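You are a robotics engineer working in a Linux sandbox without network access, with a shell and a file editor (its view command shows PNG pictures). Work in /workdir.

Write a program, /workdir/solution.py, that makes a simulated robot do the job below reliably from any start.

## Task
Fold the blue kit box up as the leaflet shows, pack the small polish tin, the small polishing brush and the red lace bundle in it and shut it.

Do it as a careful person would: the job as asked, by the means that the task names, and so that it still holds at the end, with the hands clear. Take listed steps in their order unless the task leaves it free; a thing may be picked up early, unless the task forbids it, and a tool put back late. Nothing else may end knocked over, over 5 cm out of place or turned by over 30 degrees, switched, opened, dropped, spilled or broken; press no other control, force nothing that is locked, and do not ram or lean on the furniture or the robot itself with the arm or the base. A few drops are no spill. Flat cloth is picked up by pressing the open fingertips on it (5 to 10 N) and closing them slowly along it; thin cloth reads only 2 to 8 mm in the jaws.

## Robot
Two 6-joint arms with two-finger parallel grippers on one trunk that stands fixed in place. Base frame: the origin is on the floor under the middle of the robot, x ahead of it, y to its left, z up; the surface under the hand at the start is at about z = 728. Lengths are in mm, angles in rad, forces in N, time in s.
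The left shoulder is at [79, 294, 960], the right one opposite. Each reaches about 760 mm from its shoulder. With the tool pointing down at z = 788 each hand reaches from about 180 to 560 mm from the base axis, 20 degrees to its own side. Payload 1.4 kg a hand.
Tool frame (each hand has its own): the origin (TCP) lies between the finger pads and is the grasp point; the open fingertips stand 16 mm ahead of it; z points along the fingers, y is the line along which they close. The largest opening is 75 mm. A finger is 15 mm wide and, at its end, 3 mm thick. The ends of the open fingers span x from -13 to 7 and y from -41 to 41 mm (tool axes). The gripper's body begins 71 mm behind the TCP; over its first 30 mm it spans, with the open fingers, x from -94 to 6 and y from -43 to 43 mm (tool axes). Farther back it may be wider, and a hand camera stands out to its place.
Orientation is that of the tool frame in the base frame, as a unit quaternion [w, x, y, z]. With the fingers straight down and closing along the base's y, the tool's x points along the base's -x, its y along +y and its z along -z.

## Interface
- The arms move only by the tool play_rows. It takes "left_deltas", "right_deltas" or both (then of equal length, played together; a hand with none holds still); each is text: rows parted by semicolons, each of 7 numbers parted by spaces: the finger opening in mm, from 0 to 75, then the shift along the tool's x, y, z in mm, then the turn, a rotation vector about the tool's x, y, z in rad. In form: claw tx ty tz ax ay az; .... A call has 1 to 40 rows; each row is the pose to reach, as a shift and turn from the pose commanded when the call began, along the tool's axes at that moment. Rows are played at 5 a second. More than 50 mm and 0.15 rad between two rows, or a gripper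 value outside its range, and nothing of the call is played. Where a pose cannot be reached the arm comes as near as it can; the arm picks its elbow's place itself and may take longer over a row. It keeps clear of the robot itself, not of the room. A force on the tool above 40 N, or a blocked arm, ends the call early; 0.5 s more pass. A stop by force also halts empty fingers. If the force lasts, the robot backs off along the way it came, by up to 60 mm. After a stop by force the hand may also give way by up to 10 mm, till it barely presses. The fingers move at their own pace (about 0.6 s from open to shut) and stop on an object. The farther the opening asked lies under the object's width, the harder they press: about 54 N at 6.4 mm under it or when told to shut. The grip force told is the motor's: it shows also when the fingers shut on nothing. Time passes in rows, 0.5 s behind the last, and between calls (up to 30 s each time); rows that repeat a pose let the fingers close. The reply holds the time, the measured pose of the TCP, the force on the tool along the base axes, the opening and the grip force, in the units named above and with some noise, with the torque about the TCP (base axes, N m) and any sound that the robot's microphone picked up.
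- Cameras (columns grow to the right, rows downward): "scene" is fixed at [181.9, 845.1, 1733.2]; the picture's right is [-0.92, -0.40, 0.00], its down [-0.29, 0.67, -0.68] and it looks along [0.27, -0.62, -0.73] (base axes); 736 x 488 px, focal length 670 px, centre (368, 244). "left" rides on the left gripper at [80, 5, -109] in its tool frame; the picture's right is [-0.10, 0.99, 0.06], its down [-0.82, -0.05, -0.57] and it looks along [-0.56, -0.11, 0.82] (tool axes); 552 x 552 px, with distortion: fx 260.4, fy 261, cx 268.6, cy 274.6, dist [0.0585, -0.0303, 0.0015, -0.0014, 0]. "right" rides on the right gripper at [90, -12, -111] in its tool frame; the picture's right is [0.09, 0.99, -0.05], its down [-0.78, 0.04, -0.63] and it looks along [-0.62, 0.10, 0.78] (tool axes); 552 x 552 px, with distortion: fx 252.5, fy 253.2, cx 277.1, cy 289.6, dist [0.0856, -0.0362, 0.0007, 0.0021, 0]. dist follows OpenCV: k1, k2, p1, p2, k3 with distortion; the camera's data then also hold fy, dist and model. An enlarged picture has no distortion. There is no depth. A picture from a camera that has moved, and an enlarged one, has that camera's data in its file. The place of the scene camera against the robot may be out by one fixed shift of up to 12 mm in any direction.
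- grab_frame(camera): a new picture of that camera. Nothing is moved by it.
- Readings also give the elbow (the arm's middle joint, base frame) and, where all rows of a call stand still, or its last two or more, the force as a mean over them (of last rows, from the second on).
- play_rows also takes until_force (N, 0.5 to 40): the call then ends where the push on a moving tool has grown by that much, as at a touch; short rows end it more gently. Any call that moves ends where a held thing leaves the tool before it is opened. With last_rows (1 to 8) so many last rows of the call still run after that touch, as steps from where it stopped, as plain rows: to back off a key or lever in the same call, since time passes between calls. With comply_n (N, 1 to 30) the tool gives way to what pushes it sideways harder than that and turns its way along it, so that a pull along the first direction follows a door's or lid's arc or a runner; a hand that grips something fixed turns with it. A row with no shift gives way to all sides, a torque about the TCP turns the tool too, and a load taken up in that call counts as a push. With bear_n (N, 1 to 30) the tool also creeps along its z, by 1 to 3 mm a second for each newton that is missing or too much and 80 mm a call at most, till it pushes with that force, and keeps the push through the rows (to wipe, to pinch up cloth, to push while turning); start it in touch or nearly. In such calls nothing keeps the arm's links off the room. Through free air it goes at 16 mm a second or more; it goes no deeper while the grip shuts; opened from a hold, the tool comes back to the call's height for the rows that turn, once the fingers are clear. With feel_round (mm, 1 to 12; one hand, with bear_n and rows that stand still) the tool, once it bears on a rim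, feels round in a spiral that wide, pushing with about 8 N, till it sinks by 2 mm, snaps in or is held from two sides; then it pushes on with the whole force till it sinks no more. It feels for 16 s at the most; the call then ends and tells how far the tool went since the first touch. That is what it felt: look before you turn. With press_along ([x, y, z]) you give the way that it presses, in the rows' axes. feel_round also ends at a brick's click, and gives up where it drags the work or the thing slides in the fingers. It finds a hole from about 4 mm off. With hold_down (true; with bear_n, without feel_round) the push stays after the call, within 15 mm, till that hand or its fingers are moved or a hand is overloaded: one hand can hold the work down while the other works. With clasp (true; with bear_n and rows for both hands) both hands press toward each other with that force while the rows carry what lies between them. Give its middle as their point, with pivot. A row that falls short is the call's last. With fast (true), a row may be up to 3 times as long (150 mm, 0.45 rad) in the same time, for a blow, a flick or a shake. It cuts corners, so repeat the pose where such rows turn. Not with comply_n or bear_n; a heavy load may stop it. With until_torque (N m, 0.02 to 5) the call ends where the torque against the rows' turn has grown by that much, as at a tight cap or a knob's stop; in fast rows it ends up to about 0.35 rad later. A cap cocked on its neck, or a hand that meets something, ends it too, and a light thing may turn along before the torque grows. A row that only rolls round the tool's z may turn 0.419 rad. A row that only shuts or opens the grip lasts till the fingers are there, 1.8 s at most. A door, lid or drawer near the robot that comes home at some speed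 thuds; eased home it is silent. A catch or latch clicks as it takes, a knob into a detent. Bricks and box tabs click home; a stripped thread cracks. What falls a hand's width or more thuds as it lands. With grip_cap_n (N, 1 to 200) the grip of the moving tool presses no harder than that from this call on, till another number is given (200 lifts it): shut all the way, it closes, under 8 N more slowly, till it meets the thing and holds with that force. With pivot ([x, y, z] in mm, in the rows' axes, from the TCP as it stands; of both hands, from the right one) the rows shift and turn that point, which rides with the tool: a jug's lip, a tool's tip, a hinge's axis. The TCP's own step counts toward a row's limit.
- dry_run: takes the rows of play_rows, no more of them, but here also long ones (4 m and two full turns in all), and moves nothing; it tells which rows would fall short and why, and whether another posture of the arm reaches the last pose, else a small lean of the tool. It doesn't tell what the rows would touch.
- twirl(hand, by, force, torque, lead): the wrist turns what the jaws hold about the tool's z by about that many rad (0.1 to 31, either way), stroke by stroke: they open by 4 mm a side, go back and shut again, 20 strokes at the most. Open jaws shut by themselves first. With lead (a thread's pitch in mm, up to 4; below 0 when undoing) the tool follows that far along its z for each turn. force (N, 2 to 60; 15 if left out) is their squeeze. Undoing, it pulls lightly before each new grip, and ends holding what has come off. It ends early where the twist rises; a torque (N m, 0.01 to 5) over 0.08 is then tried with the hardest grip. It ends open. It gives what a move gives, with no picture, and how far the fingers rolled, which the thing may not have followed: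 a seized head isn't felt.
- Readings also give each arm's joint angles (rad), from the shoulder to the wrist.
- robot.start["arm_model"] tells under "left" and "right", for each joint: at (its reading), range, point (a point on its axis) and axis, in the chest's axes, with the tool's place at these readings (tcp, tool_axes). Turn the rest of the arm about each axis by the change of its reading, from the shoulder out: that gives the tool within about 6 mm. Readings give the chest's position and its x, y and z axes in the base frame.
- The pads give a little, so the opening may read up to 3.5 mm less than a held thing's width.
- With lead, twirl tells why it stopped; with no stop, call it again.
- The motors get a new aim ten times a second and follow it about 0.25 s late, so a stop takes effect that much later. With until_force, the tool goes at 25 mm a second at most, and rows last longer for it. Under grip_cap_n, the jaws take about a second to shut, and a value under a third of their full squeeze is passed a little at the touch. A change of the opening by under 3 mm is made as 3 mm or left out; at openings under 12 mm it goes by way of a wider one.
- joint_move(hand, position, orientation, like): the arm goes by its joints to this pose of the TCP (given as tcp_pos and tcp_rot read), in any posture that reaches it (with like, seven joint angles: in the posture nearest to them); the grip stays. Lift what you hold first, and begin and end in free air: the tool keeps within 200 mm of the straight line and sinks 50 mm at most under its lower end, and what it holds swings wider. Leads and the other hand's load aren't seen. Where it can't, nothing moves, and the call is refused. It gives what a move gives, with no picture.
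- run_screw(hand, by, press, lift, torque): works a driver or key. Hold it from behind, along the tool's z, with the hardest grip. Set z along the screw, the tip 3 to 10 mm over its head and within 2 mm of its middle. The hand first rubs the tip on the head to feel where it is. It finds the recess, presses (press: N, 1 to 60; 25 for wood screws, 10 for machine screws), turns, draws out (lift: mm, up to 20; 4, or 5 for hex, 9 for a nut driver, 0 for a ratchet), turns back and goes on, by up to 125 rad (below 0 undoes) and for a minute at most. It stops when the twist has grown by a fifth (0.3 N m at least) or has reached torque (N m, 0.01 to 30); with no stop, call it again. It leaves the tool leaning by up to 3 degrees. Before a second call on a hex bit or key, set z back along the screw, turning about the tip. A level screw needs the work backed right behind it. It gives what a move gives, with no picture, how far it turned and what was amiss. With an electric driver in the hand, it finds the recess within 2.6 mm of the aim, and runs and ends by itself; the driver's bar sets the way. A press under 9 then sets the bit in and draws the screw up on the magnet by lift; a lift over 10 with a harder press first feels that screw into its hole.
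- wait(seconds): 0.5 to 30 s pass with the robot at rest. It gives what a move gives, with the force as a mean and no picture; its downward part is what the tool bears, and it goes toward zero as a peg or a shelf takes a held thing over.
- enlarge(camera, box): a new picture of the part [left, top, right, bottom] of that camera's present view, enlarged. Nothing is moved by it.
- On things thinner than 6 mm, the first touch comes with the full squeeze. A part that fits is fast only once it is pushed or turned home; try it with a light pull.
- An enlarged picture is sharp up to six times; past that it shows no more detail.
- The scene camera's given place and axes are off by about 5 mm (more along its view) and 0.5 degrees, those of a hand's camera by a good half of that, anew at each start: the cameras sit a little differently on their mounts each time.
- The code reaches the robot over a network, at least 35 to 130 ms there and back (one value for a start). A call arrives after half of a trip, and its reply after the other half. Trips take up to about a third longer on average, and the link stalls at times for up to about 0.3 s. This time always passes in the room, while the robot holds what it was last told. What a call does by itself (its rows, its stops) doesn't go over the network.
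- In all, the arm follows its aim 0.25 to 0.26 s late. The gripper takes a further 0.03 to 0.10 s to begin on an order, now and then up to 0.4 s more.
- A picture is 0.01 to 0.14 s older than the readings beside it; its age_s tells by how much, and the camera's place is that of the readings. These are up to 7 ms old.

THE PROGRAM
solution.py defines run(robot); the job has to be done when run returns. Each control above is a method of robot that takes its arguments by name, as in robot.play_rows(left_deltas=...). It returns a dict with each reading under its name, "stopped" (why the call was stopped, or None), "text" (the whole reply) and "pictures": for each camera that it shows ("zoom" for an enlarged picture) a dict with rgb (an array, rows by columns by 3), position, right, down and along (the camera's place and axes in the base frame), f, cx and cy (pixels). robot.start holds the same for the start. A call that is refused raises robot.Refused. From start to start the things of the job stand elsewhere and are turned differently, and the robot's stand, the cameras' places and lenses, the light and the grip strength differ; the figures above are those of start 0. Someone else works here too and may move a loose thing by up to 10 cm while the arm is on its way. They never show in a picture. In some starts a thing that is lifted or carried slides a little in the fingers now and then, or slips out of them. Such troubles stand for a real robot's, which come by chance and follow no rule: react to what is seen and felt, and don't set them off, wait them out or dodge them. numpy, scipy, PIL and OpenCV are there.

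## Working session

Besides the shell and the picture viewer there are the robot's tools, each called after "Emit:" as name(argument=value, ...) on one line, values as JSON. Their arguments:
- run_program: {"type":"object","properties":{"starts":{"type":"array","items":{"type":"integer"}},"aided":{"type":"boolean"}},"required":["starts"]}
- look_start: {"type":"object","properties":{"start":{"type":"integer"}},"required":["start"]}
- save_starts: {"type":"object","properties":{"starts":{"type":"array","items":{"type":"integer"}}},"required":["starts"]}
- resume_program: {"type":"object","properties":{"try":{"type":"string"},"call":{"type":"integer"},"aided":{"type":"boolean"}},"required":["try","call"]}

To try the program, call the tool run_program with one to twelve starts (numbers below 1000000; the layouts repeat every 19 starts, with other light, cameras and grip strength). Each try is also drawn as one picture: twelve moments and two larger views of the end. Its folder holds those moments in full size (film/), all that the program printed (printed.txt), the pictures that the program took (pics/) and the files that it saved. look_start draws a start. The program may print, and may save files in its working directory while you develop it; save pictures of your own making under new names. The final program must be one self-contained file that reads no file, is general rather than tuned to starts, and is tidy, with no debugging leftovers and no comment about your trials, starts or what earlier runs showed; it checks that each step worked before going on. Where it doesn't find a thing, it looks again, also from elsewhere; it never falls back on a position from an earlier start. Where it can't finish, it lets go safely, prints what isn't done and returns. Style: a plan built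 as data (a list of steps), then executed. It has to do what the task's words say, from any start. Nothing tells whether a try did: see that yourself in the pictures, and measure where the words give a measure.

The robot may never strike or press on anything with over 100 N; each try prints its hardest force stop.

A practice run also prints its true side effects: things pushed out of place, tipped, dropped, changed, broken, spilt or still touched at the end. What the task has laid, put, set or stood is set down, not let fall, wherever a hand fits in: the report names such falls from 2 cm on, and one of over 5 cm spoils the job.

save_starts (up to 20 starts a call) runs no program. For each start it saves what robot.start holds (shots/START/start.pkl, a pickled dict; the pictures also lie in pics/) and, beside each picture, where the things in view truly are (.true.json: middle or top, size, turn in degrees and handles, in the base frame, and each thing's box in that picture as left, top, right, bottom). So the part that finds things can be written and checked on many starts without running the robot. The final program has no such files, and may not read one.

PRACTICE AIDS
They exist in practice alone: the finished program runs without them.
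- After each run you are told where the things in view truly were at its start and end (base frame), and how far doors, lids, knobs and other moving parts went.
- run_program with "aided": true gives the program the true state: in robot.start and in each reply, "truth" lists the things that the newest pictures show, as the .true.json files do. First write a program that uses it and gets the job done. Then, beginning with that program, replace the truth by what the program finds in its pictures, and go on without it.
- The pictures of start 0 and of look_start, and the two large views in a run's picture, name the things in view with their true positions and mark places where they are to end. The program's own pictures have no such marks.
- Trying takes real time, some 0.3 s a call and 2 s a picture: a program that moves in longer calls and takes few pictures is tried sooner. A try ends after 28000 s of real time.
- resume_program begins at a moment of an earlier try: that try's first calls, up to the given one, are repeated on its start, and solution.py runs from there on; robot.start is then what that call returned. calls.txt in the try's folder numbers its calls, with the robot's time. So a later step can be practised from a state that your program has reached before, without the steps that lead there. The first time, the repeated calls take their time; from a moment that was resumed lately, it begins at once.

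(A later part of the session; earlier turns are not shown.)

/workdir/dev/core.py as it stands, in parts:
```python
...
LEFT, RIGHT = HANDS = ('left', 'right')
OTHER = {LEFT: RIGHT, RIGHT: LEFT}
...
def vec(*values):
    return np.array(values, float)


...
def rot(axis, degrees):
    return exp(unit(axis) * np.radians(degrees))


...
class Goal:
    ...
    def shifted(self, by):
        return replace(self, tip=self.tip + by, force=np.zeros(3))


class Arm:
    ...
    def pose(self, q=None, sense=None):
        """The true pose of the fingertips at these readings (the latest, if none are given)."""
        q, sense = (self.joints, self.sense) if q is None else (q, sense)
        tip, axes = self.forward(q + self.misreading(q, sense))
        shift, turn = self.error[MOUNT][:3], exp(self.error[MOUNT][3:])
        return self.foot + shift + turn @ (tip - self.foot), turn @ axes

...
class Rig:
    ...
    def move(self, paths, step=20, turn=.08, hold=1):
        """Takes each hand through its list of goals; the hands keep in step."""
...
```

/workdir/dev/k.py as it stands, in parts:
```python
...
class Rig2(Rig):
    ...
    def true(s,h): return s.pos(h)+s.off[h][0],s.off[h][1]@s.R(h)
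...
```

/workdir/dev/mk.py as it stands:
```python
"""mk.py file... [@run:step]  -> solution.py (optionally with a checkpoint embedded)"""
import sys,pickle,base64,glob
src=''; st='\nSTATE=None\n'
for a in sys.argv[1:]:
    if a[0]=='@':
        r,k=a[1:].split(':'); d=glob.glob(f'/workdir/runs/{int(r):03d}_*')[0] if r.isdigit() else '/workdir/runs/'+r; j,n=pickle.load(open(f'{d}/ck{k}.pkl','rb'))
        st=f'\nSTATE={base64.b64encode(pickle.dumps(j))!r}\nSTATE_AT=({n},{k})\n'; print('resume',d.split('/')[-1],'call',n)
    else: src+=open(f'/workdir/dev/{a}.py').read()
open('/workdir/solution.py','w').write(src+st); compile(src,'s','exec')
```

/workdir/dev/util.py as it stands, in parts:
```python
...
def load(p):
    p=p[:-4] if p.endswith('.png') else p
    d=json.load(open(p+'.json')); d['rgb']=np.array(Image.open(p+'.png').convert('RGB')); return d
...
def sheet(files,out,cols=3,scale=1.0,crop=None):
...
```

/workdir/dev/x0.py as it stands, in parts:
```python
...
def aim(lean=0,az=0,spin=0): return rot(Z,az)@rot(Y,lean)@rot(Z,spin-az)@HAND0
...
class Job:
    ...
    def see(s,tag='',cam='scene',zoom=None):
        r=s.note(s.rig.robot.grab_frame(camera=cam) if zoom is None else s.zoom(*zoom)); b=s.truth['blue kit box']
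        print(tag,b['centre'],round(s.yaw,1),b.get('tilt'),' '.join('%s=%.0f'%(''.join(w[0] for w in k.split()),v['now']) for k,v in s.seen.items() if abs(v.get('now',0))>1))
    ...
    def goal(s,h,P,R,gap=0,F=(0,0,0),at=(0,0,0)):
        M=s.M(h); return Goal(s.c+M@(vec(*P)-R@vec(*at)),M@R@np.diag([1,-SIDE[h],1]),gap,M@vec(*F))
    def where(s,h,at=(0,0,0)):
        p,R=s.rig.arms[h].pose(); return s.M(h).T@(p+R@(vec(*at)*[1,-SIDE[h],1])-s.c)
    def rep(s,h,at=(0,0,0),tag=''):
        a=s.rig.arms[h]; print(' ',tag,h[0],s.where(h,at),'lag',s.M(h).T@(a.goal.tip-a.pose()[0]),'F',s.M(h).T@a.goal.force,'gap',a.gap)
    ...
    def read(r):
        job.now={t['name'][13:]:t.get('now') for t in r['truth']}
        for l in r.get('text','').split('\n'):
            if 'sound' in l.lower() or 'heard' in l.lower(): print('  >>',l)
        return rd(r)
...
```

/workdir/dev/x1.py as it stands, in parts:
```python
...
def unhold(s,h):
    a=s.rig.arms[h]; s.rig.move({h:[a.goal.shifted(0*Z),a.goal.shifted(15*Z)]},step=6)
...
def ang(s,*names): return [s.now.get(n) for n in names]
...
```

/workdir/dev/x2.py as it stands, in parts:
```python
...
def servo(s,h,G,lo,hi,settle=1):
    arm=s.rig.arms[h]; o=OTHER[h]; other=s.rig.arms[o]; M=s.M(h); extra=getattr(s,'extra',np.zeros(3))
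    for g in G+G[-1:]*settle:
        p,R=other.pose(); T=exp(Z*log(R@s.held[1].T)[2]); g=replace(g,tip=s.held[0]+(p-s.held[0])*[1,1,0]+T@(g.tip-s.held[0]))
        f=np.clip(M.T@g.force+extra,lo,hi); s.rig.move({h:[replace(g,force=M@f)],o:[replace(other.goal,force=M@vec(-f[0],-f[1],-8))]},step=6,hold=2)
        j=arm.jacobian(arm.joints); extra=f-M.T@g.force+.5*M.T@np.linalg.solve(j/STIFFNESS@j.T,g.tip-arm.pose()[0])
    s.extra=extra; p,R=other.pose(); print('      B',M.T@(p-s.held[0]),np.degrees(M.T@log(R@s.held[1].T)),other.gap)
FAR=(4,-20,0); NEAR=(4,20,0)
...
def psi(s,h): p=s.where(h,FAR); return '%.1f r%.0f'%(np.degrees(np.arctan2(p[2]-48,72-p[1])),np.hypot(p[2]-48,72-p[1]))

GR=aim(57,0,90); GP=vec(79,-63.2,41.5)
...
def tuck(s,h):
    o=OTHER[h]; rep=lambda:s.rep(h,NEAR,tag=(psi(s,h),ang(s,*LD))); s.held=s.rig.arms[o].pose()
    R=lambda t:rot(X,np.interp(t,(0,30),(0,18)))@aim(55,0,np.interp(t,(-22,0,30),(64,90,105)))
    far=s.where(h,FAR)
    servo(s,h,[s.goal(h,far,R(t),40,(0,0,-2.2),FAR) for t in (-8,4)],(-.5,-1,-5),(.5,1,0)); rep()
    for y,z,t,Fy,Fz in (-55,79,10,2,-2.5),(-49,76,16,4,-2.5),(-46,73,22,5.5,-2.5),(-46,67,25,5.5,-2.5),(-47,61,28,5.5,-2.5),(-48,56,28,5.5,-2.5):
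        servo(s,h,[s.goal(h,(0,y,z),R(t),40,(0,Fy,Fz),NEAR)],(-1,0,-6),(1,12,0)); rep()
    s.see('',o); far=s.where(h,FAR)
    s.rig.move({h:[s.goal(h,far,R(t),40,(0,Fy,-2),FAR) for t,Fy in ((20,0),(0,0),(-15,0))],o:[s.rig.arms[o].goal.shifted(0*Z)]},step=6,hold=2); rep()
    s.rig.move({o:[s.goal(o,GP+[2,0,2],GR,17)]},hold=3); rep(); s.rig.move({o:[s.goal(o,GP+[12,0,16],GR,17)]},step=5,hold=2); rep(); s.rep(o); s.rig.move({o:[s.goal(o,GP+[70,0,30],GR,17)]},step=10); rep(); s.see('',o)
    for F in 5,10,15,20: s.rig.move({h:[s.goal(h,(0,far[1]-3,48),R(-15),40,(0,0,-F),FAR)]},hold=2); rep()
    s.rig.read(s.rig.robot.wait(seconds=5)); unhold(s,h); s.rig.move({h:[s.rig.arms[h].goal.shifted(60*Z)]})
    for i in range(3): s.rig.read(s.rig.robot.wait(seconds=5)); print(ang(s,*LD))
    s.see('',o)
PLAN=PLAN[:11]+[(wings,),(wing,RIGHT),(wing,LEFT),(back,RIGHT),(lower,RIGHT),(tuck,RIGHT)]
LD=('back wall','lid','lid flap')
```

View /workdir/runs/046_start6/film.png

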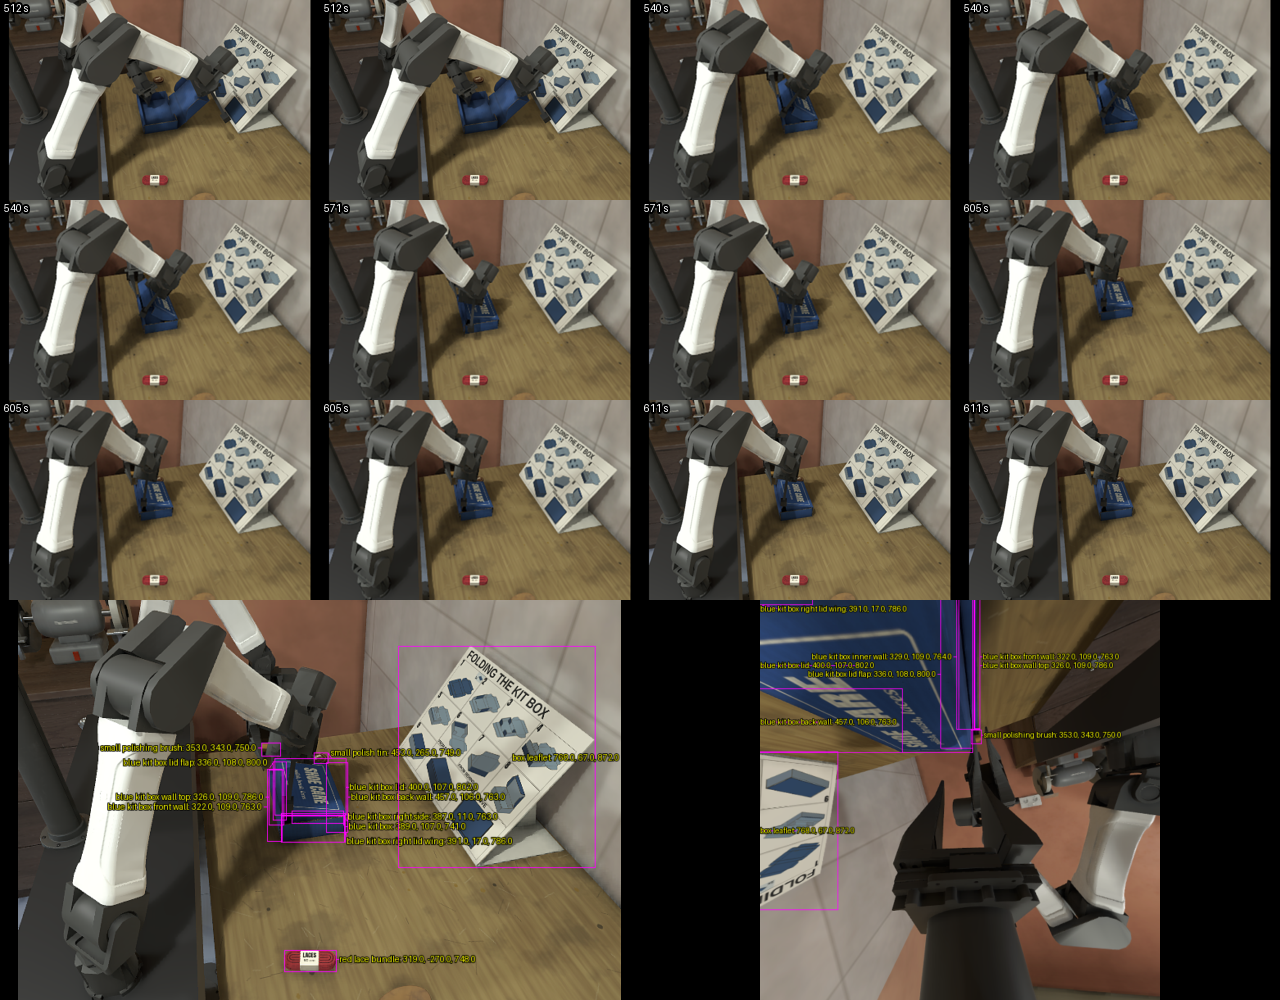

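```bash
cd /workdir/dev; python3 - <<'E'
s=open('x2.py').read()
a=s.index("    s.see('',o); far=s.where(h,FAR)\n    s.rig.move({h:[s.goal(h,far,R(t),40,(0,Fy,-2)")
b=s.index("PLAN=PLAN[:11]")
new='''    s.rig.move({h:[s.goal(h,(0,-62,53),R(28),40,(0,0,-1),NEAR),s.goal(h,(0,-62,48),R(28),40,(0,0,-12),NEAR)],o:[s.rig.arms[o].goal.shifted(0*Z)]},step=5,hold=2); rep()
    s.rig.move({o:[s.goal(o,GP+[0,-3,0],GR,14)]},hold=3); rep(); s.rig.move({o:[s.goal(o,GP+[18,-3,15],GR,14)]},step=4,hold=2); rep(); s.rep(o); s.rig.move({o:[s.goal(o,GP+[70,-3,40],GR,14)]},step=10); rep(); s.see('',o)
    s.rig.move({h:[s.goal(h,(0,-62,50),R(28),40,(0,0,0),NEAR)]}); far=s.where(h,FAR)
    s.rig.move({h:[s.goal(h,far,R(t),40,(0,0,-1.5),FAR) for t in (20,0,-15)]},step=6,hold=2); rep()
    for z,F in (62,2),(55,2),(48,3),(48,6),(48,10),(48,15): s.rig.move({h:[s.goal(h,(0,far[1]-3,z),R(-15),40,(0,0,-F),FAR)]},step=5,hold=2); rep()
    s.rig.read(s.rig.robot.wait(seconds=5)); s.see('',o); unhold(s,h); rep(); s.rig.move({h:[s.rig.arms[h].goal.shifted(60*Z)]})
    for i in range(3): s.rig.read(s.rig.robot.wait(seconds=5)); print(ang(s,*LD))
    s.see('',o)
'''
open('x2.py','w').write(s[:a]+new+s[b:])
E
python3 mk.py core flat x0 x1 x2 @45:16
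```

```text
resume 045_start6 call 269
```

Emit:
resume_program(try="045_start6", call=269, aided=true)

```text
start 6: the program ran to its end; ended at 618 s after 36 calls; force stops 0; side effects: none; picture: runs/047_start6/film.png
truly, at the start (base frame, mm): blue kit box middle [394.0, 36.0, 741.0], turned -90.0 degrees; small polish tin middle [453.0, 265.0, 749.0], turned 18.0 degrees; blue kit box inside top [396.0, 36.0, 742.0], turned -90.0 degrees; small polishing brush middle [353.0, 343.0, 750.0], turned 163.0 degrees; red lace bundle middle [319.0, -270.0, 748.0], turned -14.0 degrees; blue kit box right front ear middle [302.0, -83.0, 741.0], turned to -0.0 degrees (shut 90.0, open 0.0); blue kit box wall top middle [279.0, 37.0, 741.0], turned to -0.0 degrees (shut 90.0, open 0.0); blue kit box inner wall middle [254.0, 37.0, 741.0], turned to 0.0 degrees (shut 90.0, open 0.0); blue kit box front wall middle [305.0, 36.0, 741.0], turned to -0.0 degrees (shut 90.0, open 0.0); blue kit box left front ear middle [303.0, 155.0, 741.0], turned to -0.0 degrees (shut 90.0, open 0.0); blue kit box right side middle [393.0, -83.0, 741.0], turned to 0.0 degrees (shut 90.0, open 0.0); blue kit box left side middle [395.0, 155.0, 741.0], turned to 0.0 degrees (shut 90.0, open 0.0); blue kit box left back ear middle [484.0, 154.0, 741.0], turned to 0.0 degrees (shut 90.0, open 0.0); blue kit box right back ear middle [482.0, -84.0, 741.0], turned to 0.0 degrees (shut 90.0, open 0.0); blue kit box back wall middle [483.0, 35.0, 741.0], turned to -0.0 degrees (shut 90.0, open 0.0); blue kit box left lid wing middle [571.0, 143.0, 741.0], turned to 0.0 degrees (shut 90.0, open 0.0)
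truly, at the end (base frame, mm): blue kit box middle [378.0, 40.0, 741.0], turned -97.0 degrees; small polish tin middle [453.0, 265.0, 749.0], turned 18.0 degrees; blue kit box inside top [380.0, 40.0, 742.0], turned -97.0 degrees; small polishing brush middle [353.0, 343.0, 750.0], turned 163.0 degrees; red lace bundle middle [319.0, -270.0, 748.0], turned -14.0 degrees; blue kit box wall top middle [315.0, 47.0, 786.0], turned to 84.9 degrees (shut 90.0, open 0.0); blue kit box left front ear middle [323.0, 115.0, 763.0], turned to 89.6 degrees (shut 90.0, open 0.0); blue kit box left side middle [389.0, 136.0, 763.0], turned to 89.8 degrees (shut 90.0, open 0.0); blue kit box lid middle [385.0, 39.0, 782.0], turned to 95.6 degrees (shut 90.0, open 0.0); blue kit box inner wall middle [319.0, 47.0, 764.0], turned to 94.1 degrees (shut 90.0, open 0.0); blue kit box front wall middle [312.0, 47.0, 763.0], turned to 89.4 degrees (shut 90.0, open 0.0); blue kit box lid flap middle [324.0, 46.0, 761.0], turned to 83.9 degrees (shut 90.0, open 0.0); blue kit box right side middle [367.0, -56.0, 763.0], turned to 89.8 degrees (shut 90.0, open 0.0); blue kit box back wall middle [446.0, 32.0, 763.0], turned to 87.4 degrees (shut 90.0, open 0.0); box leaflet middle [768.0, 67.0, 872.0], turned -90.0 degrees; shaped foam pad middle [396.0, -389.0, 744.0], turned 15.0 degrees
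truly, parts that move: blue kit box right front ear turns from 90 (shut) to 0 (open) degrees: -0 at the start, -0 to -0 on the way, -0 at the end; blue kit box wall top turns from 90 (shut) to 0 (open) degrees: -0 at the start, -0 to 84.9 on the way, 84.9 at the end; blue kit box inner wall turns from 90 (shut) to 0 (open) degrees: 0 at the start, 0 to 96.2 on the way, 94.1 at the end; blue kit box front wall turns from 90 (shut) to 0 (open) degrees: -0 at the start, -0 to 90 on the way, 89.4 at the end; blue kit box left front ear turns from 90 (shut) to 0 (open) degrees: -0 at the start, -0 to 89.6 on the way, 89.6 at the end; blue kit box right side turns from 90 (shut) to 0 (open) degrees: 0 at the start, 0 to 89.8 on the way, 89.8 at the end; blue kit box left side turns from 90 (shut) to 0 (open) degrees: 0 at the start, 0 to 89.8 on the way, 89.8 at the end; blue kit box left back ear turns from 90 (shut) to 0 (open) degrees: 0 at the start, 0 to 0 on the way, 0 at the end
1  77.3] lag [-0.9 -2.7  1.6] F [-1.   2.7 -2.8] gap 40.3
      B [-0.2 -2.6 -1. ] [-0.6  0.1 -0.1] 8.9
  ('24.4 r90', [84.8, 74.4, 93.9]) r [  1.8 -48.5  74.1] lag [-2.1 -3.3  1.8] F [-0.5  4.  -1.8] gap 40.3
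      B [-0.  -3.1 -0.9] [-0.7  0.  -0.2] 8.9
  ('26.6 r90', [84.8, 74.5, 103.1]) r [  1.6 -45.5  73.4] lag [-2.2 -4.5 -0.4] F [-1.   4.9 -1.7] gap 40.3
      B [ 0.  -2.9 -0.9] [-0.7  0.  -0.1] 8.9
  ('21.5 r90', [85.4, 77.9, 103.1]) r [  1.6 -48.   64.3] lag [-1.9 -1.9  2.8] F [-0.6  4.2 -1.1] gap 40.3
      B [-0.1 -2.3 -1. ] [-0.6  0.1 -0.1] 8.9
  ('19.3 r92', [85.7, 80.1, 101.1]) r [  1.3 -49.4  59.6] lag [-1.7  0.1  1.4] F [-0.7  3.8 -0.8] gap 40.3
      B [ 0.1 -2.4 -0.7] [-0.5  0.  -0.1] 8.9
  ('17.1 r91', [85.9, 81.4, 101.1]) r [  1.3 -49.4  55.8] lag [-1.2 -1.2  0.2] F [-1.   3.9 -1.2] gap 40.3
  ('9.2 r98', [85.9, 82.0, 93.6]) r [  6.5 -59.   44.4] lag [-6.6 -2.9  3.4] F [  0.   0. -12.] gap 39.8
  ('8.7 r97', [86.0, 82.4, 94.5]) r [  6.3 -58.5  43.5] lag [-6.4 -3.4  4.3] F [  0.   0. -12.] gap 39.6
  ('4.8 r101', [86.5, 86.2, 106.1]) r [  4.6 -63.3  38. ] lag [-4.7  1.2 10.2] F [  0.   0. -12.] gap 39.6
   l [ 96.7 -64.8  57.6] lag [ 0.3 -1.4 -1.1] F [0. 0. 0.] gap 13.9
  ('4.8 r101', [86.5, 86.2, 106.1]) r [  4.6 -63.3  38. ] lag [-4.7  1.2 10.2] F [  0.   0. -12.] gap 39.6
 [381.0, 35.0, 741.0] -96.9 0 lf=106 wt=85 iw=94 l=86 fw=89 rlw=98 lfe=90 rs=90 llw=99 bw=86 ls=89
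  ('12.5 r97', [86.1, 82.2, 91.9]) r [-12.6 -60.6  78.5] lag [ 0.3 -3.9  1. ] F [ 0.   0.  -1.5] gap 40.1
  ('5.2 r104', [86.9, 89.4, 89.3]) r [ -4.3 -69.3  67.4] lag [-2.7  1.9  4.6] F [ 0.  0. -2.] gap 40.1
  ('0.6 r104', [87.3, 93.5, 86.1]) r [ -3.3 -70.2  59.4] lag [-3.8  2.8  5.8] F [ 0.  0. -2.] gap 40.1
  ('-2.0 r105', [87.5, 95.6, 84.0]) r [ -3.5 -70.7  54.6] lag [-3.4  3.3  3.5] F [ 0.  0. -3.] gap 39.8
  ('-2.5 r104', [87.4, 95.6, 84.0]) r [ -3.1 -70.   53.3] lag [-3.8  2.6  4.6] F [ 0.  0. -6.] gap 39.8
  ('-2.8 r104', [87.4, 95.6, 83.9]) r [ -2.6 -69.7  52.8] lag [-4.3  2.2  5.1] F [  0.   0. -10.] gap 39.8
  ('-4.0 r105', [87.4, 95.7, 83.9]) r [ -1.2 -70.4  50.5] lag [-5.7  3.   7.4] F [  0.   0. -15.] gap 39.6
 [378.0, 40.0, 741.0] -96.3 0 wt=85 iw=94 lf=84 fw=89 l=96 lfe=90 rlw=98 rs=90 ls=90 llw=99 bw=87
  ('10.7 r99', [87.4, 95.6, 83.9]) r [ -4.6 -63.4  76.1] lag [ 1.9 -0.5 -3.3] F [0. 0. 0.] gap 40.1
[87.4, 95.6, 83.9]
[87.4, 95.6, 83.9]
[87.4, 95.6, 83.9]
 [378.0, 40.0, 741.0] -96.3 0 wt=85 lfe=90 ls=90 l=96 llw=99 iw=94 fw=89 lf=84 rlw=98 rs=90 bw=87
```

```bash
cd /workdir/dev; grep -c heard ../runs/047_start6/printed.txt
cat > x3.py <<'E'

def tuck(s,h):
    o=OTHER[h]; rep=lambda:s.rep(h,NEAR,tag=(psi(s,h),ang(s,*LD))); s.held=s.rig.arms[o].pose()
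    R=lambda t:rot(X,np.interp(t,(0,30),(0,18)))@aim(55,0,np.interp(t,(-22,0,30),(64,90,105)))
    far=s.where(h,FAR); r=np.hypot(far[2]-48,72-far[1]); far=vec(0,72-r*np.cos(.36),48+r*np.sin(.36))
    servo(s,h,[s.goal(h,far,R(t),40,(0,0,-2.2),FAR) for t in (-8,4)],(-.5,-.3,-5),(.5,.5,0)); rep()
    s.rig.move({o:[s.goal(o,GP,GR,2),s.goal(o,GP,GR,20)]},hold=2); rep()
    RB=aim(20,0,0); at=(4,-35,0)
    s.rig.move({o:[s.goal(o,GP+[25,0,20],GR,20),s.goal(o,(140,-50,75),GR,20),s.goal(o,(135,85,70),aim(30,0,30),50),s.goal(o,(35,84,50),RB,70,at=at),s.goal(o,(35,80,8),RB,70,at=at)]},turn=.12); rep(); s.see('',o)
    s.rig.move({o:[s.goal(o,(35,75,2),RB,70,at=at),s.goal(o,(35,75,0),RB,70,(0,0,-8),at)]},step=5); rep(); s.rep(o,at); s.held=s.rig.arms[o].pose()
    for y,z,t,Fy,Fz in (-55,79,10,2,-2.5),(-49,76,16,4,-2.5),(-46,73,22,5.5,-2.5),(-46,67,25,5.5,-2.5),(-47,61,28,5.5,-2.5),(-48,56,28,5.5,-2.5):
        servo(s,h,[s.goal(h,(0,y+2,z),R(t),40,(0,Fy,Fz),NEAR)],(-1,0,-6),(1,12,0)); rep()
    s.see('',o); far=s.where(h,FAR)
    s.rig.move({h:[s.goal(h,far,R(t),40,(0,0,-2),FAR) for t in (20,0,-15)],o:[s.goal(o,(35,75,0),RB,70,(0,0,-8),at)]},step=6,hold=2); rep()
    for z,F in (60,2),(53,2),(49,2): servo(s,h,[s.goal(h,(0,far[1]-3,z),R(-15),40,(0,0,-F),FAR)],(-.5,-.3,-8),(.5,.5,0)); rep()
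    s.rig.read(s.rig.robot.wait(seconds=4)); unhold(s,h); rep(); s.rig.move({h:[s.rig.arms[h].goal.shifted(60*Z)],o:[s.goal(o,(35,75,0),RB,70,at=at),s.goal(o,(35,88,10),RB,70,at=at),s.goal(o,(60,90,90),RB,70,at=at)]})
    for i in range(3): s.rig.read(s.rig.robot.wait(seconds=20)); print(ang(s,*LD))
    s.see('',o)
PLAN[-1]=(tuck,RIGHT)
E
python3 mk.py core flat x0 x1 x2 x3 @45:16
```

```text
0
resume 045_start6 call 269
```

Emit:
resume_program(try="045_start6", call=269, aided=true)

```text
start 6: the program ran to its end; ended at 660 s after 34 calls; force stops 0; side effects: none; picture: runs/048_start6/film.png
truly, at the start (base frame, mm): blue kit box middle [394.0, 36.0, 741.0], turned -90.0 degrees; small polish tin middle [453.0, 265.0, 749.0], turned 18.0 degrees; blue kit box inside top [396.0, 36.0, 742.0], turned -90.0 degrees; small polishing brush middle [353.0, 343.0, 750.0], turned 163.0 degrees; red lace bundle middle [319.0, -270.0, 748.0], turned -14.0 degrees; blue kit box right front ear middle [302.0, -83.0, 741.0], turned to -0.0 degrees (shut 90.0, open 0.0); blue kit box wall top middle [279.0, 37.0, 741.0], turned to -0.0 degrees (shut 90.0, open 0.0); blue kit box inner wall middle [254.0, 37.0, 741.0], turned to 0.0 degrees (shut 90.0, open 0.0); blue kit box front wall middle [305.0, 36.0, 741.0], turned to -0.0 degrees (shut 90.0, open 0.0); blue kit box left front ear middle [303.0, 155.0, 741.0], turned to -0.0 degrees (shut 90.0, open 0.0); blue kit box right side middle [393.0, -83.0, 741.0], turned to 0.0 degrees (shut 90.0, open 0.0); blue kit box left side middle [395.0, 155.0, 741.0], turned to 0.0 degrees (shut 90.0, open 0.0); blue kit box left back ear middle [484.0, 154.0, 741.0], turned to 0.0 degrees (shut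 90.0, open 0.0); blue kit box right back ear middle [482.0, -84.0, 741.0], turned to 0.0 degrees (shut 90.0, open 0.0); blue kit box back wall middle [483.0, 35.0, 741.0], turned to -0.0 degrees (shut 90.0, open 0.0); blue kit box left lid wing middle [571.0, 143.0, 741.0], turned to 0.0 degrees (shut 90.0, open 0.0)
truly, at the end (base frame, mm): small polish tin middle [453.0, 265.0, 749.0], turned 18.0 degrees; blue kit box inside top [399.0, 28.0, 742.0], turned -92.0 degrees; small polishing brush middle [353.0, 343.0, 750.0], turned 163.0 degrees; red lace bundle middle [319.0, -270.0, 748.0], turned -14.0 degrees; blue kit box wall top middle [334.0, 30.0, 786.0], turned to 83.5 degrees (shut 90.0, open 0.0); blue kit box back wall middle [465.0, 25.0, 763.0], turned to 87.3 degrees (shut 90.0, open 0.0); blue kit box left back ear middle [464.0, 96.0, 763.0], turned to 89.3 degrees (shut 90.0, open 0.0); blue kit box lid middle [405.0, 27.0, 785.0], turned to 93.5 degrees (shut 90.0, open 0.0); blue kit box lid flap middle [342.0, 30.0, 766.0], turned to 86.1 degrees (shut 90.0, open 0.0); blue kit box inner wall middle [338.0, 30.0, 764.0], turned to 95.5 degrees (shut 90.0, open 0.0); blue kit box front wall middle [331.0, 31.0, 763.0], turned to 89.4 degrees (shut 90.0, open 0.0); blue kit box left lid wing middle [406.0, 117.0, 768.0], turned to 100.0 degrees (shut 90.0, open 0.0); blue kit box left side middle [402.0, 124.0, 763.0], turned to 89.3 degrees (shut 90.0, open 0.0); blue kit box right lid wing middle [398.0, -62.0, 768.0], turned to 98.7 degrees (shut 90.0, open 0.0); blue kit box right side middle [393.0, -69.0, 763.0], turned to 89.6 degrees (shut 90.0, open 0.0); box leaflet middle [768.0, 67.0, 872.0], turned -90.0 degrees
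truly, parts that move: blue kit box right front ear turns from 90 (shut) to 0 (open) degrees: -0 at the start, -0 to -0 on the way, -0 at the end; blue kit box wall top turns from 90 (shut) to 0 (open) degrees: -0 at the start, -0 to 84.3 on the way, 83.5 at the end; blue kit box inner wall turns from 90 (shut) to 0 (open) degrees: 0 at the start, 0 to 96.2 on the way, 95.5 at the end; blue kit box front wall turns from 90 (shut) to 0 (open) degrees: -0 at the start, -0 to 90 on the way, 89.4 at the end; blue kit box left front ear turns from 90 (shut) to 0 (open) degrees: -0 at the start, -0 to -0 on the way, -0 at the end; blue kit box right side turns from 90 (shut) to 0 (open) degrees: 0 at the start, 0 to 89.6 on the way, 89.6 at the end; blue kit box left side turns from 90 (shut) to 0 (open) degrees: 0 at the start, 0 to 89.3 on the way, 89.3 at the end; blue kit box left back ear turns from 90 (shut) to 0 (open) degrees: 0 at the start, 0 to 89.3 on the way, 89.3 at the end
## 16 tuck right
      B [-0.1 -0.3 -0.1] [ 0.   0.  -0.1] 8.9
  ('21.1 r100', [87.4, 72.0, 61.8]) r [ -0.6 -61.1  81.4] lag [ 0.2  1.5 -1.5] F [-0.3  0.  -2.5] gap 40.1
  ('21.2 r99', [87.6, 71.9, 62.9]) r [ -0.2 -60.   80.9] lag [-0.3  0.5 -1.1] F [-0.3  0.  -2.5] gap 40.1
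  ('21.0 r98', [87.7, 72.0, 62.9]) r [  0.3 -59.9  80.4] lag [-0.8  0.4 -0.7] F [-0.3  0.  -2.5] gap 40.1
 [392.0, 31.0, 741.0] -92.3 0 bw=88 lf=63 wt=84 l=72 iw=96 fw=89 rlw=99 llw=101 rs=90 ls=89
  ('20.7 r100', [87.7, 72.0, 62.9]) r [  0.1 -60.9  80.4] lag [-0.8  0.3 -0.7] F [-0.3 -0.  -2.5] gap 40.1
   l [35.1 80.4  1.4] lag [ 0.  -5.  -1.3] F [ 0.  0. -8.] gap 69.6
      B [ 0.  -1.3 -0.3] [-0.3 -0.1 -0. ] 69.6
  ('19.7 r93', [88.5, 74.7, 67.6]) r [  5.6 -54.6  72.6] lag [-5.7  0.3  6.7] F [-0.5  1.9 -2.1] gap 40.3
      B [ 0.2 -2.9  0.1] [-0.4 -0.1 -0.1] 69.4
  ('22.8 r89', [88.5, 74.1, 84.3]) r [  4.6 -48.6  71.8] lag [-5.  -1.1  4.4] F [-1.   3.6 -1.4] gap 40.3
      B [ 0.  -3.9  0.2] [-0.6 -0.2 -0.4] 69.4
  ('24.4 r90', [88.6, 73.7, 87.4]) r [  4.6 -47.4  70.7] lag [-5.4 -0.8  2.5] F [-1.   5.3 -2. ] gap 40.3
      B [ 0.1 -3.6  0.7] [-0.5 -0.2 -0.5] 69.4
  ('21.3 r87', [88.7, 74.5, 99.1]) r [  2.5 -45.5  62.8] lag [-3.7 -2.5  4.2] F [-0.5  4.9 -1.8] gap 40.3
      B [-0.1 -3.   0.5] [-0.5 -0.  -0.5] 69.4
  ('19.6 r88', [88.8, 76.4, 99.7]) r [  2.  -45.9  58.8] lag [-3.4 -3.   2.3] F [-0.5  4.2 -1.1] gap 40.3
      B [-0.  -2.9 -0.4] [-0.6 -0.  -0.5] 69.4
  ('16.3 r87', [88.8, 78.8, 99.9]) r [  1.8 -46.7  53.6] lag [-2.8 -1.9  2.4] F [-0.9  3.5 -0.7] gap 40.3
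 [399.0, 28.0, 741.0] -92.3 0 bw=89 lf=100 wt=84 iw=96 l=79 fw=89 rlw=99 llw=101 rs=90 ls=89
  ('13.9 r90', [86.1, 80.5, 92.2]) r [-11.7 -54.   79.1] lag [-1.4 -3.   3. ] F [ 0.  0. -2.] gap 40.1
      B [-0.  -0.1 -0.4] [-1.4  0.6 -0.2] 69.6
  ('14.1 r90', [86.1, 80.7, 92.1]) r [-13.3 -53.6  78.7] lag [ 6.3 -6.6 -9.4] F [-0.2 -0.3 -0.6] gap 40.1
      B [-0.6  0.6 -0.4] [-1.6  0.9 -0.2] 69.6
  ('3.8 r95', [87.0, 90.7, 88.4]) r [ -8.  -60.6  64.5] lag [ 0.1  1.3 -1.4] F [ 0.5 -0.3 -1.2] gap 40.1
      B [-0.6  0.5 -0.9] [-1.6  0.9 -0.2] 69.6
  ('0.9 r95', [87.3, 93.4, 86.2]) r [ -7.7 -61.   59.7] lag [ 0.2  1.5 -0.6] F [ 0.   0.1 -1.8] gap 40.1
  ('9.6 r97', [87.3, 93.5, 86.1]) r [ -7.5 -61.8  74.3] lag [-0.   2.2 -0.3] F [0. 0. 0.] gap 40.1
[87.3, 93.5, 86.1]
[87.3, 93.5, 86.1]
[87.3, 93.5, 86.1]
 [398.0, 28.0, 741.0] -92.3 0 wt=84 bw=87 lbe=89 l=94 lf=86 iw=96 fw=89 llw=100 ls=89 rlw=99 rs=90
```

```bash
head -16 /workdir/runs/048_start6/printed.txt
```

```text
## 16 tuck right
      B [-0.1 -0.3 -0.1] [ 0.   0.  -0.1] 8.9
  ('21.1 r100', [87.4, 72.0, 61.8]) r [ -0.6 -61.1  81.4] lag [ 0.2  1.5 -1.5] F [-0.3  0.  -2.5] gap 40.1
  ('21.2 r99', [87.6, 71.9, 62.9]) r [ -0.2 -60.   80.9] lag [-0.3  0.5 -1.1] F [-0.3  0.  -2.5] gap 40.1
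  ('21.0 r98', [87.7, 72.0, 62.9]) r [  0.3 -59.9  80.4] lag [-0.8  0.4 -0.7] F [-0.3  0.  -2.5] gap 40.1
 [392.0, 31.0, 741.0] -92.3 0 bw=88 lf=63 wt=84 l=72 iw=96 fw=89 rlw=99 llw=101 rs=90 ls=89
  ('20.7 r100', [87.7, 72.0, 62.9]) r [  0.1 -60.9  80.4] lag [-0.8  0.3 -0.7] F [-0.3 -0.  -2.5] gap 40.1
   l [35.1 80.4  1.4] lag [ 0.  -5.  -1.3] F [ 0.  0. -8.] gap 69.6
      B [ 0.  -1.3 -0.3] [-0.3 -0.1 -0. ] 69.6
  ('19.7 r93', [88.5, 74.7, 67.6]) r [  5.6 -54.6  72.6] lag [-5.7  0.3  6.7] F [-0.5  1.9 -2.1] gap 40.3
      B [ 0.2 -2.9  0.1] [-0.4 -0.1 -0.1] 69.4
  ('22.8 r89', [88.5, 74.1, 84.3]) r [  4.6 -48.6  71.8] lag [-5.  -1.1  4.4] F [-1.   3.6 -1.4] gap 40.3
      B [ 0.  -3.9  0.2] [-0.6 -0.2 -0.4] 69.4
  ('24.4 r90', [88.6, 73.7, 87.4]) r [  4.6 -47.4  70.7] lag [-5.4 -0.8  2.5] F [-1.   5.3 -2. ] gap 40.3
      B [ 0.1 -3.6  0.7] [-0.5 -0.2 -0.5] 69.4
  ('21.3 r87', [88.7, 74.5, 99.1]) r [  2.5 -45.5  62.8] lag [-3.7 -2.5  4.2] F [-0.5  4.9 -1.8] gap 40.3
```

Emit:
save_starts(starts=[95,96,97,98,99,100,101,102,103,104,105,106,107,108,109,110,111,112,113])

```text
shots/95: start.pkl, pics/000_scene.true.json, pics/000_right.true.json, pics/000_left.true.json
shots/96: start.pkl, pics/000_scene.true.json, pics/000_right.true.json, pics/000_left.true.json
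shots/97: start.pkl, pics/000_scene.true.json, pics/000_right.true.json, pics/000_left.true.json
shots/98: start.pkl, pics/000_scene.true.json, pics/000_right.true.json, pics/000_left.true.json
shots/99: start.pkl, pics/000_scene.true.json, pics/000_right.true.json, pics/000_left.true.json
shots/100: start.pkl, pics/000_scene.true.json, pics/000_right.true.json, pics/000_left.true.json
shots/101: start.pkl, pics/000_scene.true.json, pics/000_right.true.json, pics/000_left.true.json
shots/102: start.pkl, pics/000_scene.true.json, pics/000_right.true.json, pics/000_left.true.json
shots/103: start.pkl, pics/000_scene.true.json, pics/000_right.true.json, pics/000_left.true.json
shots/104: start.pkl, pics/000_scene.true.json, pics/000_right.true.json, pics/000_left.true.json
shots/105: start.pkl, pics/000_scene.true.json, pics/000_right.true.json, pics/000_left.true.json
shots/106: start.pkl, pics/000_scene.true.json, pics/000_right.true.json, pics/000_left.true.json
shots/107: start.pkl, pics/000_scene.true.json, pics/000_right.true.json, pics/000_left.true.json
shots/108: start.pkl, pics/000_scene.true.json, pics/000_right.true.json, pics/000_left.true.json
shots/109: start.pkl, pics/000_scene.true.json, pics/000_right.true.json, pics/000_left.true.json
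shots/110: start.pkl, pics/000_scene.true.json, pics/000_right.true.json, pics/000_left.true.json
shots/111: start.pkl, pics/000_scene.true.json, pics/000_right.true.json, pics/000_left.true.json
shots/112: start.pkl, pics/000_scene.true.json, pics/000_right.true.json, pics/000_left.true.json
shots/113: start.pkl, pics/000_scene.true.json, pics/000_right.true.json, pics/000_left.true.json
```

```bash
cd /workdir; cat dev/util.py; ls shots/101/pics; python3 - <<'E'
import json,glob
for n in (6,101,4,99):
    T=json.load(open(glob.glob(f'shots/{n}/pics/*scene*.true.json')[0]))
    T=T if isinstance(T,list) else T.get('things',T)
    print(n)
    for t in T:
        if t['name'].startswith('blue kit box '): continue
        print('  ',{k:v for k,v in t.items() if k not in('handles',)})
E
```

```text
import json, numpy as np, cv2
from PIL import Image
def load(p):
    p=p[:-4] if p.endswith('.png') else p
    d=json.load(open(p+'.json')); d['rgb']=np.array(Image.open(p+'.png').convert('RGB')); return d
def project(pic,P):
    P=np.asarray(P,float); d=P-np.array(pic['position'])
    z=d@np.array(pic['along']); x=d@np.array(pic['right'])/z; y=d@np.array(pic['down'])/z
    if pic.get('dist') is not None:
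        k1,k2,p1,p2,k3=pic['dist']; r2=x*x+y*y; g=1+k1*r2+k2*r2**2+k3*r2**3
        x,y=x*g+2*p1*x*y+p2*(r2+2*x*x), y*g+p1*(r2+2*y*y)+2*p2*x*y
    return np.stack([pic['cx']+pic['f']*x,pic['cy']+pic.get('fy',pic['f'])*y],-1)
def rect(pic,c,yaw,xr,yr,s):
    a=np.radians(yaw); ex=np.array([np.cos(a),np.sin(a),0]); ey=np.array([-np.sin(a),np.cos(a),0])
    X,Y=np.meshgrid(np.arange(xr[0],xr[1],1/s),np.arange(yr[1],yr[0],-1/s))
    uv=project(pic,np.array(c)+X[...,None]*ex+Y[...,None]*ey).astype(np.float32)
    return cv2.remap(pic['rgb'],uv[...,0]-.5,uv[...,1]-.5,cv2.INTER_CUBIC)
def sheet(files,out,cols=3,scale=1.0,crop=None):
    ims=[Image.open(f).convert('RGB') if isinstance(f,str) else Image.fromarray(f) for f in files]
    if crop: ims=[i.crop(crop) for i in ims]
    ims=[i.resize((int(i.size[0]*scale),int(i.size[1]*scale)),Image.LANCZOS) for i in ims]
    w=max(i.size[0] for i in ims);h=max(i.size[1] for i in ims)
    W=Image.new('RGB',(cols*w,h*((len(ims)+cols-1)//cols)))
    for k,i in enumerate(ims): W.paste(i,((k%cols)*w,(k//cols)*h))
    W.save(out)
000_left.json
000_left.png
000_left.true.json
000_right.json
000_right.png
000_right.true.json
000_scene.json
000_scene.png
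000_scene.true.json
6
   {'name': 'blue kit box', 'centre': [394.0, 36.0, 741.0], 'size': [193.0, 133.0, 3.0], 'yaw': -90.0, 'tilt': 0, 'foot_top_z': [739.0, 742.0], 'box': [315, 239, 414, 326]}
   {'name': 'small polish tin', 'centre': [453.0, 265.0, 749.0], 'size': [51.0, 51.0, 19.0], 'yaw': 18.0, 'tilt': 0, 'foot_top_z': [739.0, 758.0], 'box': [354, 186, 378, 208]}
   {'name': 'small polishing brush', 'centre': [353.0, 343.0, 750.0], 'size': [86.0, 30.0, 22.0], 'yaw': 163.0, 'tilt': 0, 'foot_top_z': [739.0, 761.0], 'box': [310, 180, 331, 190]}
   {'name': 'red lace bundle', 'centre': [319.0, -270.0, 748.0], 'size': [80.0, 27.0, 18.0], 'yaw': -14.0, 'tilt': 0, 'foot_top_z': [739.0, 757.0], 'box': [325, 427, 388, 453]}
101
   {'name': 'blue kit box', 'centre': [394.0, 36.0, 741.0], 'size': [193.0, 133.0, 3.0], 'yaw': -90.0, 'tilt': 0, 'foot_top_z': [739.0, 742.0], 'box': [326, 243, 425, 322]}
   {'name': 'small polish tin', 'centre': [453.0, 265.0, 749.0], 'size': [51.0, 51.0, 19.0], 'yaw': 18.0, 'tilt': 0, 'foot_top_z': [739.0, 758.0], 'box': [289, 350, 327, 387]}
   {'name': 'small polishing brush', 'centre': [353.0, 343.0, 750.0], 'size': [86.0, 30.0, 22.0], 'yaw': 163.0, 'tilt': 0, 'foot_top_z': [739.0, 761.0], 'box': [336, 401, 403, 448]}
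   {'name': 'red lace bundle', 'centre': [319.0, -270.0, 748.0], 'size': [80.0, 27.0, 18.0], 'yaw': -14.0, 'tilt': 0, 'foot_top_z': [739.0, 757.0], 'box': [421, 184, 459, 202]}
4
   {'name': 'blue kit box', 'centre': [452.0, -37.0, 729.0], 'size': [193.0, 133.0, 3.0], 'yaw': -163.0, 'tilt': 0, 'foot_top_z': [728.0, 731.0], 'box': [364, 237, 517, 342]}
   {'name': 'small polish tin', 'centre': [384.0, 229.0, 737.0], 'size': [51.0, 51.0, 19.0], 'yaw': -152.0, 'tilt': 0, 'foot_top_z': [728.0, 747.0], 'box': [354, 165, 377, 177]}
   {'name': 'small polishing brush', 'centre': [500.0, 252.0, 739.0], 'size': [86.0, 30.0, 22.0], 'yaw': 15.0, 'tilt': 0, 'foot_top_z': [728.0, 750.0], 'box': [400, 148, 443, 175]}
   {'name': 'red lace bundle', 'centre': [278.0, -240.0, 737.0], 'size': [80.0, 27.0, 18.0], 'yaw': 34.0, 'tilt': 0, 'foot_top_z': [728.0, 746.0], 'box': [328, 395, 379, 446]}
   {'name': 'shaped foam pad', 'centre': [382.0, -323.0, 733.0], 'size': [178.0, 67.0, 10.0], 'yaw': -44.0, 'tilt': 0, 'foot_top_z': [728.0, 738.0], 'box': [384, 422, 518, 488]}
99
   {'name': 'blue kit box', 'centre': [452.0, -37.0, 729.0], 'size': [193.0, 133.0, 3.0], 'yaw': -163.0, 'tilt': 0, 'foot_top_z': [728.0, 731.0], 'box': [352, 253, 439, 313]}
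   {'name': 'small polish tin', 'centre': [384.0, 229.0, 737.0], 'size': [51.0, 51.0, 19.0], 'yaw': -152.0, 'tilt': 0, 'foot_top_z': [728.0, 747.0]}
   {'name': 'small polishing brush', 'centre': [500.0, 252.0, 739.0], 'size': [86.0, 30.0, 22.0], 'yaw': 15.0, 'tilt': 0, 'foot_top_z': [728.0, 750.0], 'box': [347, 216, 353, 226]}
   {'name': 'red lace bundle', 'centre': [278.0, -240.0, 737.0], 'size': [80.0, 27.0, 18.0], 'yaw': 34.0, 'tilt': 0, 'foot_top_z': [728.0, 746.0], 'box': [368, 340, 390, 369]}
```

```bash
cd /workdir/dev; python3 - <<'E'
import json,glob,numpy as np,cv2
from util import *
def tr(n):
    out={}
    for f in glob.glob(f'../shots/{n}/pics/*.true.json'):
        T=json.load(open(f)); T=T if isinstance(T,list) else T.get('things',T)
        out.update({t['name']:t for t in T})
    return out
for n in range(19):
    a,b=tr(n),tr(n+95); d=[(k,a[k]['centre'],b[k]['centre'],a[k].get('yaw'),b[k].get('yaw')) for k in a if k in b and not k.startswith('blue kit box ') and (a[k]['centre']!=b[k]['centre'] or a[k].get('yaw')!=b[k].get('yaw'))]
    a.update(b)
    print(n,' '.join('%s(%d,%d,%d)'%(k.split()[-1],*v['centre'][:2],v.get('yaw',0)) for k,v in a.items() if not k.startswith('blue kit box ')),d or '')
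sheet([f'../shots/{n}/pics/000_scene.png' for n in range(95,107)],'/tmp/s.png',3,.85)
E
```

```text
0 box(490,49,-58) tin(587,336,116) brush(352,-152,-122) bundle(429,255,124) pad(496,-303,-23) 
1 box(324,42,-97) tin(360,237,-152) brush(595,180,-62) bundle(331,-351,87) 
2 box(401,-146,-111) tin(619,-14,15) brush(365,-393,-65) bundle(469,147,63) pad(386,-492,10) 
3 box(260,155,-75) tin(292,358,-107) brush(301,-183,-64) bundle(550,427,-175) 
4 box(452,-37,-163) tin(384,229,-152) brush(500,252,15) bundle(278,-240,34) pad(382,-323,-44) 
5 box(482,107,-16) tin(363,406,-130) brush(459,476,10) bundle(356,-140,-4) pad(473,-217,21) pin(392,-337,-120) 
6 box(394,36,-90) tin(453,265,18) brush(353,343,163) bundle(319,-270,-14) 
7 box(466,59,-72) tin(638,356,-72) brush(454,-175,159) bundle(339,299,-111) pad(455,-277,-39) 
8 box(427,87,-120) tin(458,282,156) brush(325,318,-53) bundle(453,-207,-102) 
9 box(394,-9,-107) tin(369,278,-141) brush(382,-306,-98) bundle(341,197,-164) 
10 box(398,-43,-88) tin(404,162,103) brush(288,236,-15) bundle(400,-222,-138) 
11 box(467,95,-155) tin(406,353,175) brush(320,318,-171) bundle(369,-274,-166) 
12 box(472,213,98) tin(265,370,9) brush(424,-132,9) bundle(535,427,-36) pad(464,-251,33) 
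13 box(421,99,-144) tin(624,235,-142) brush(331,-139,-26) bundle(494,296,109) [('red lace bundle', [494.0, 296.0, 735.0], [494.0, 296.0, 735.0], 110.0, 109.0)]
14 box(448,19,-97) tin(447,231,136) brush(428,-169,139) bundle(520,238,131) 
15 box(463,-5,-92) tin(688,190,60) brush(452,231,128) bundle(455,-267,-139) pad(389,-422,19) [('shaped foam pad', [389.0, -423.0, 743.0], [389.0, -422.0, 743.0], 19.0, 19.0)]
16 box(328,116,-73) tin(220,425,-59) brush(389,404,5) bundle(436,-64,-164) 
17 box(291,3,-94) tin(393,216,-102) brush(534,199,52) bundle(316,-231,26) 
18 box(406,29,74) tin(579,231,83) brush(677,299,105) bundle(459,-193,-171) pad(434,-298,3) 
```

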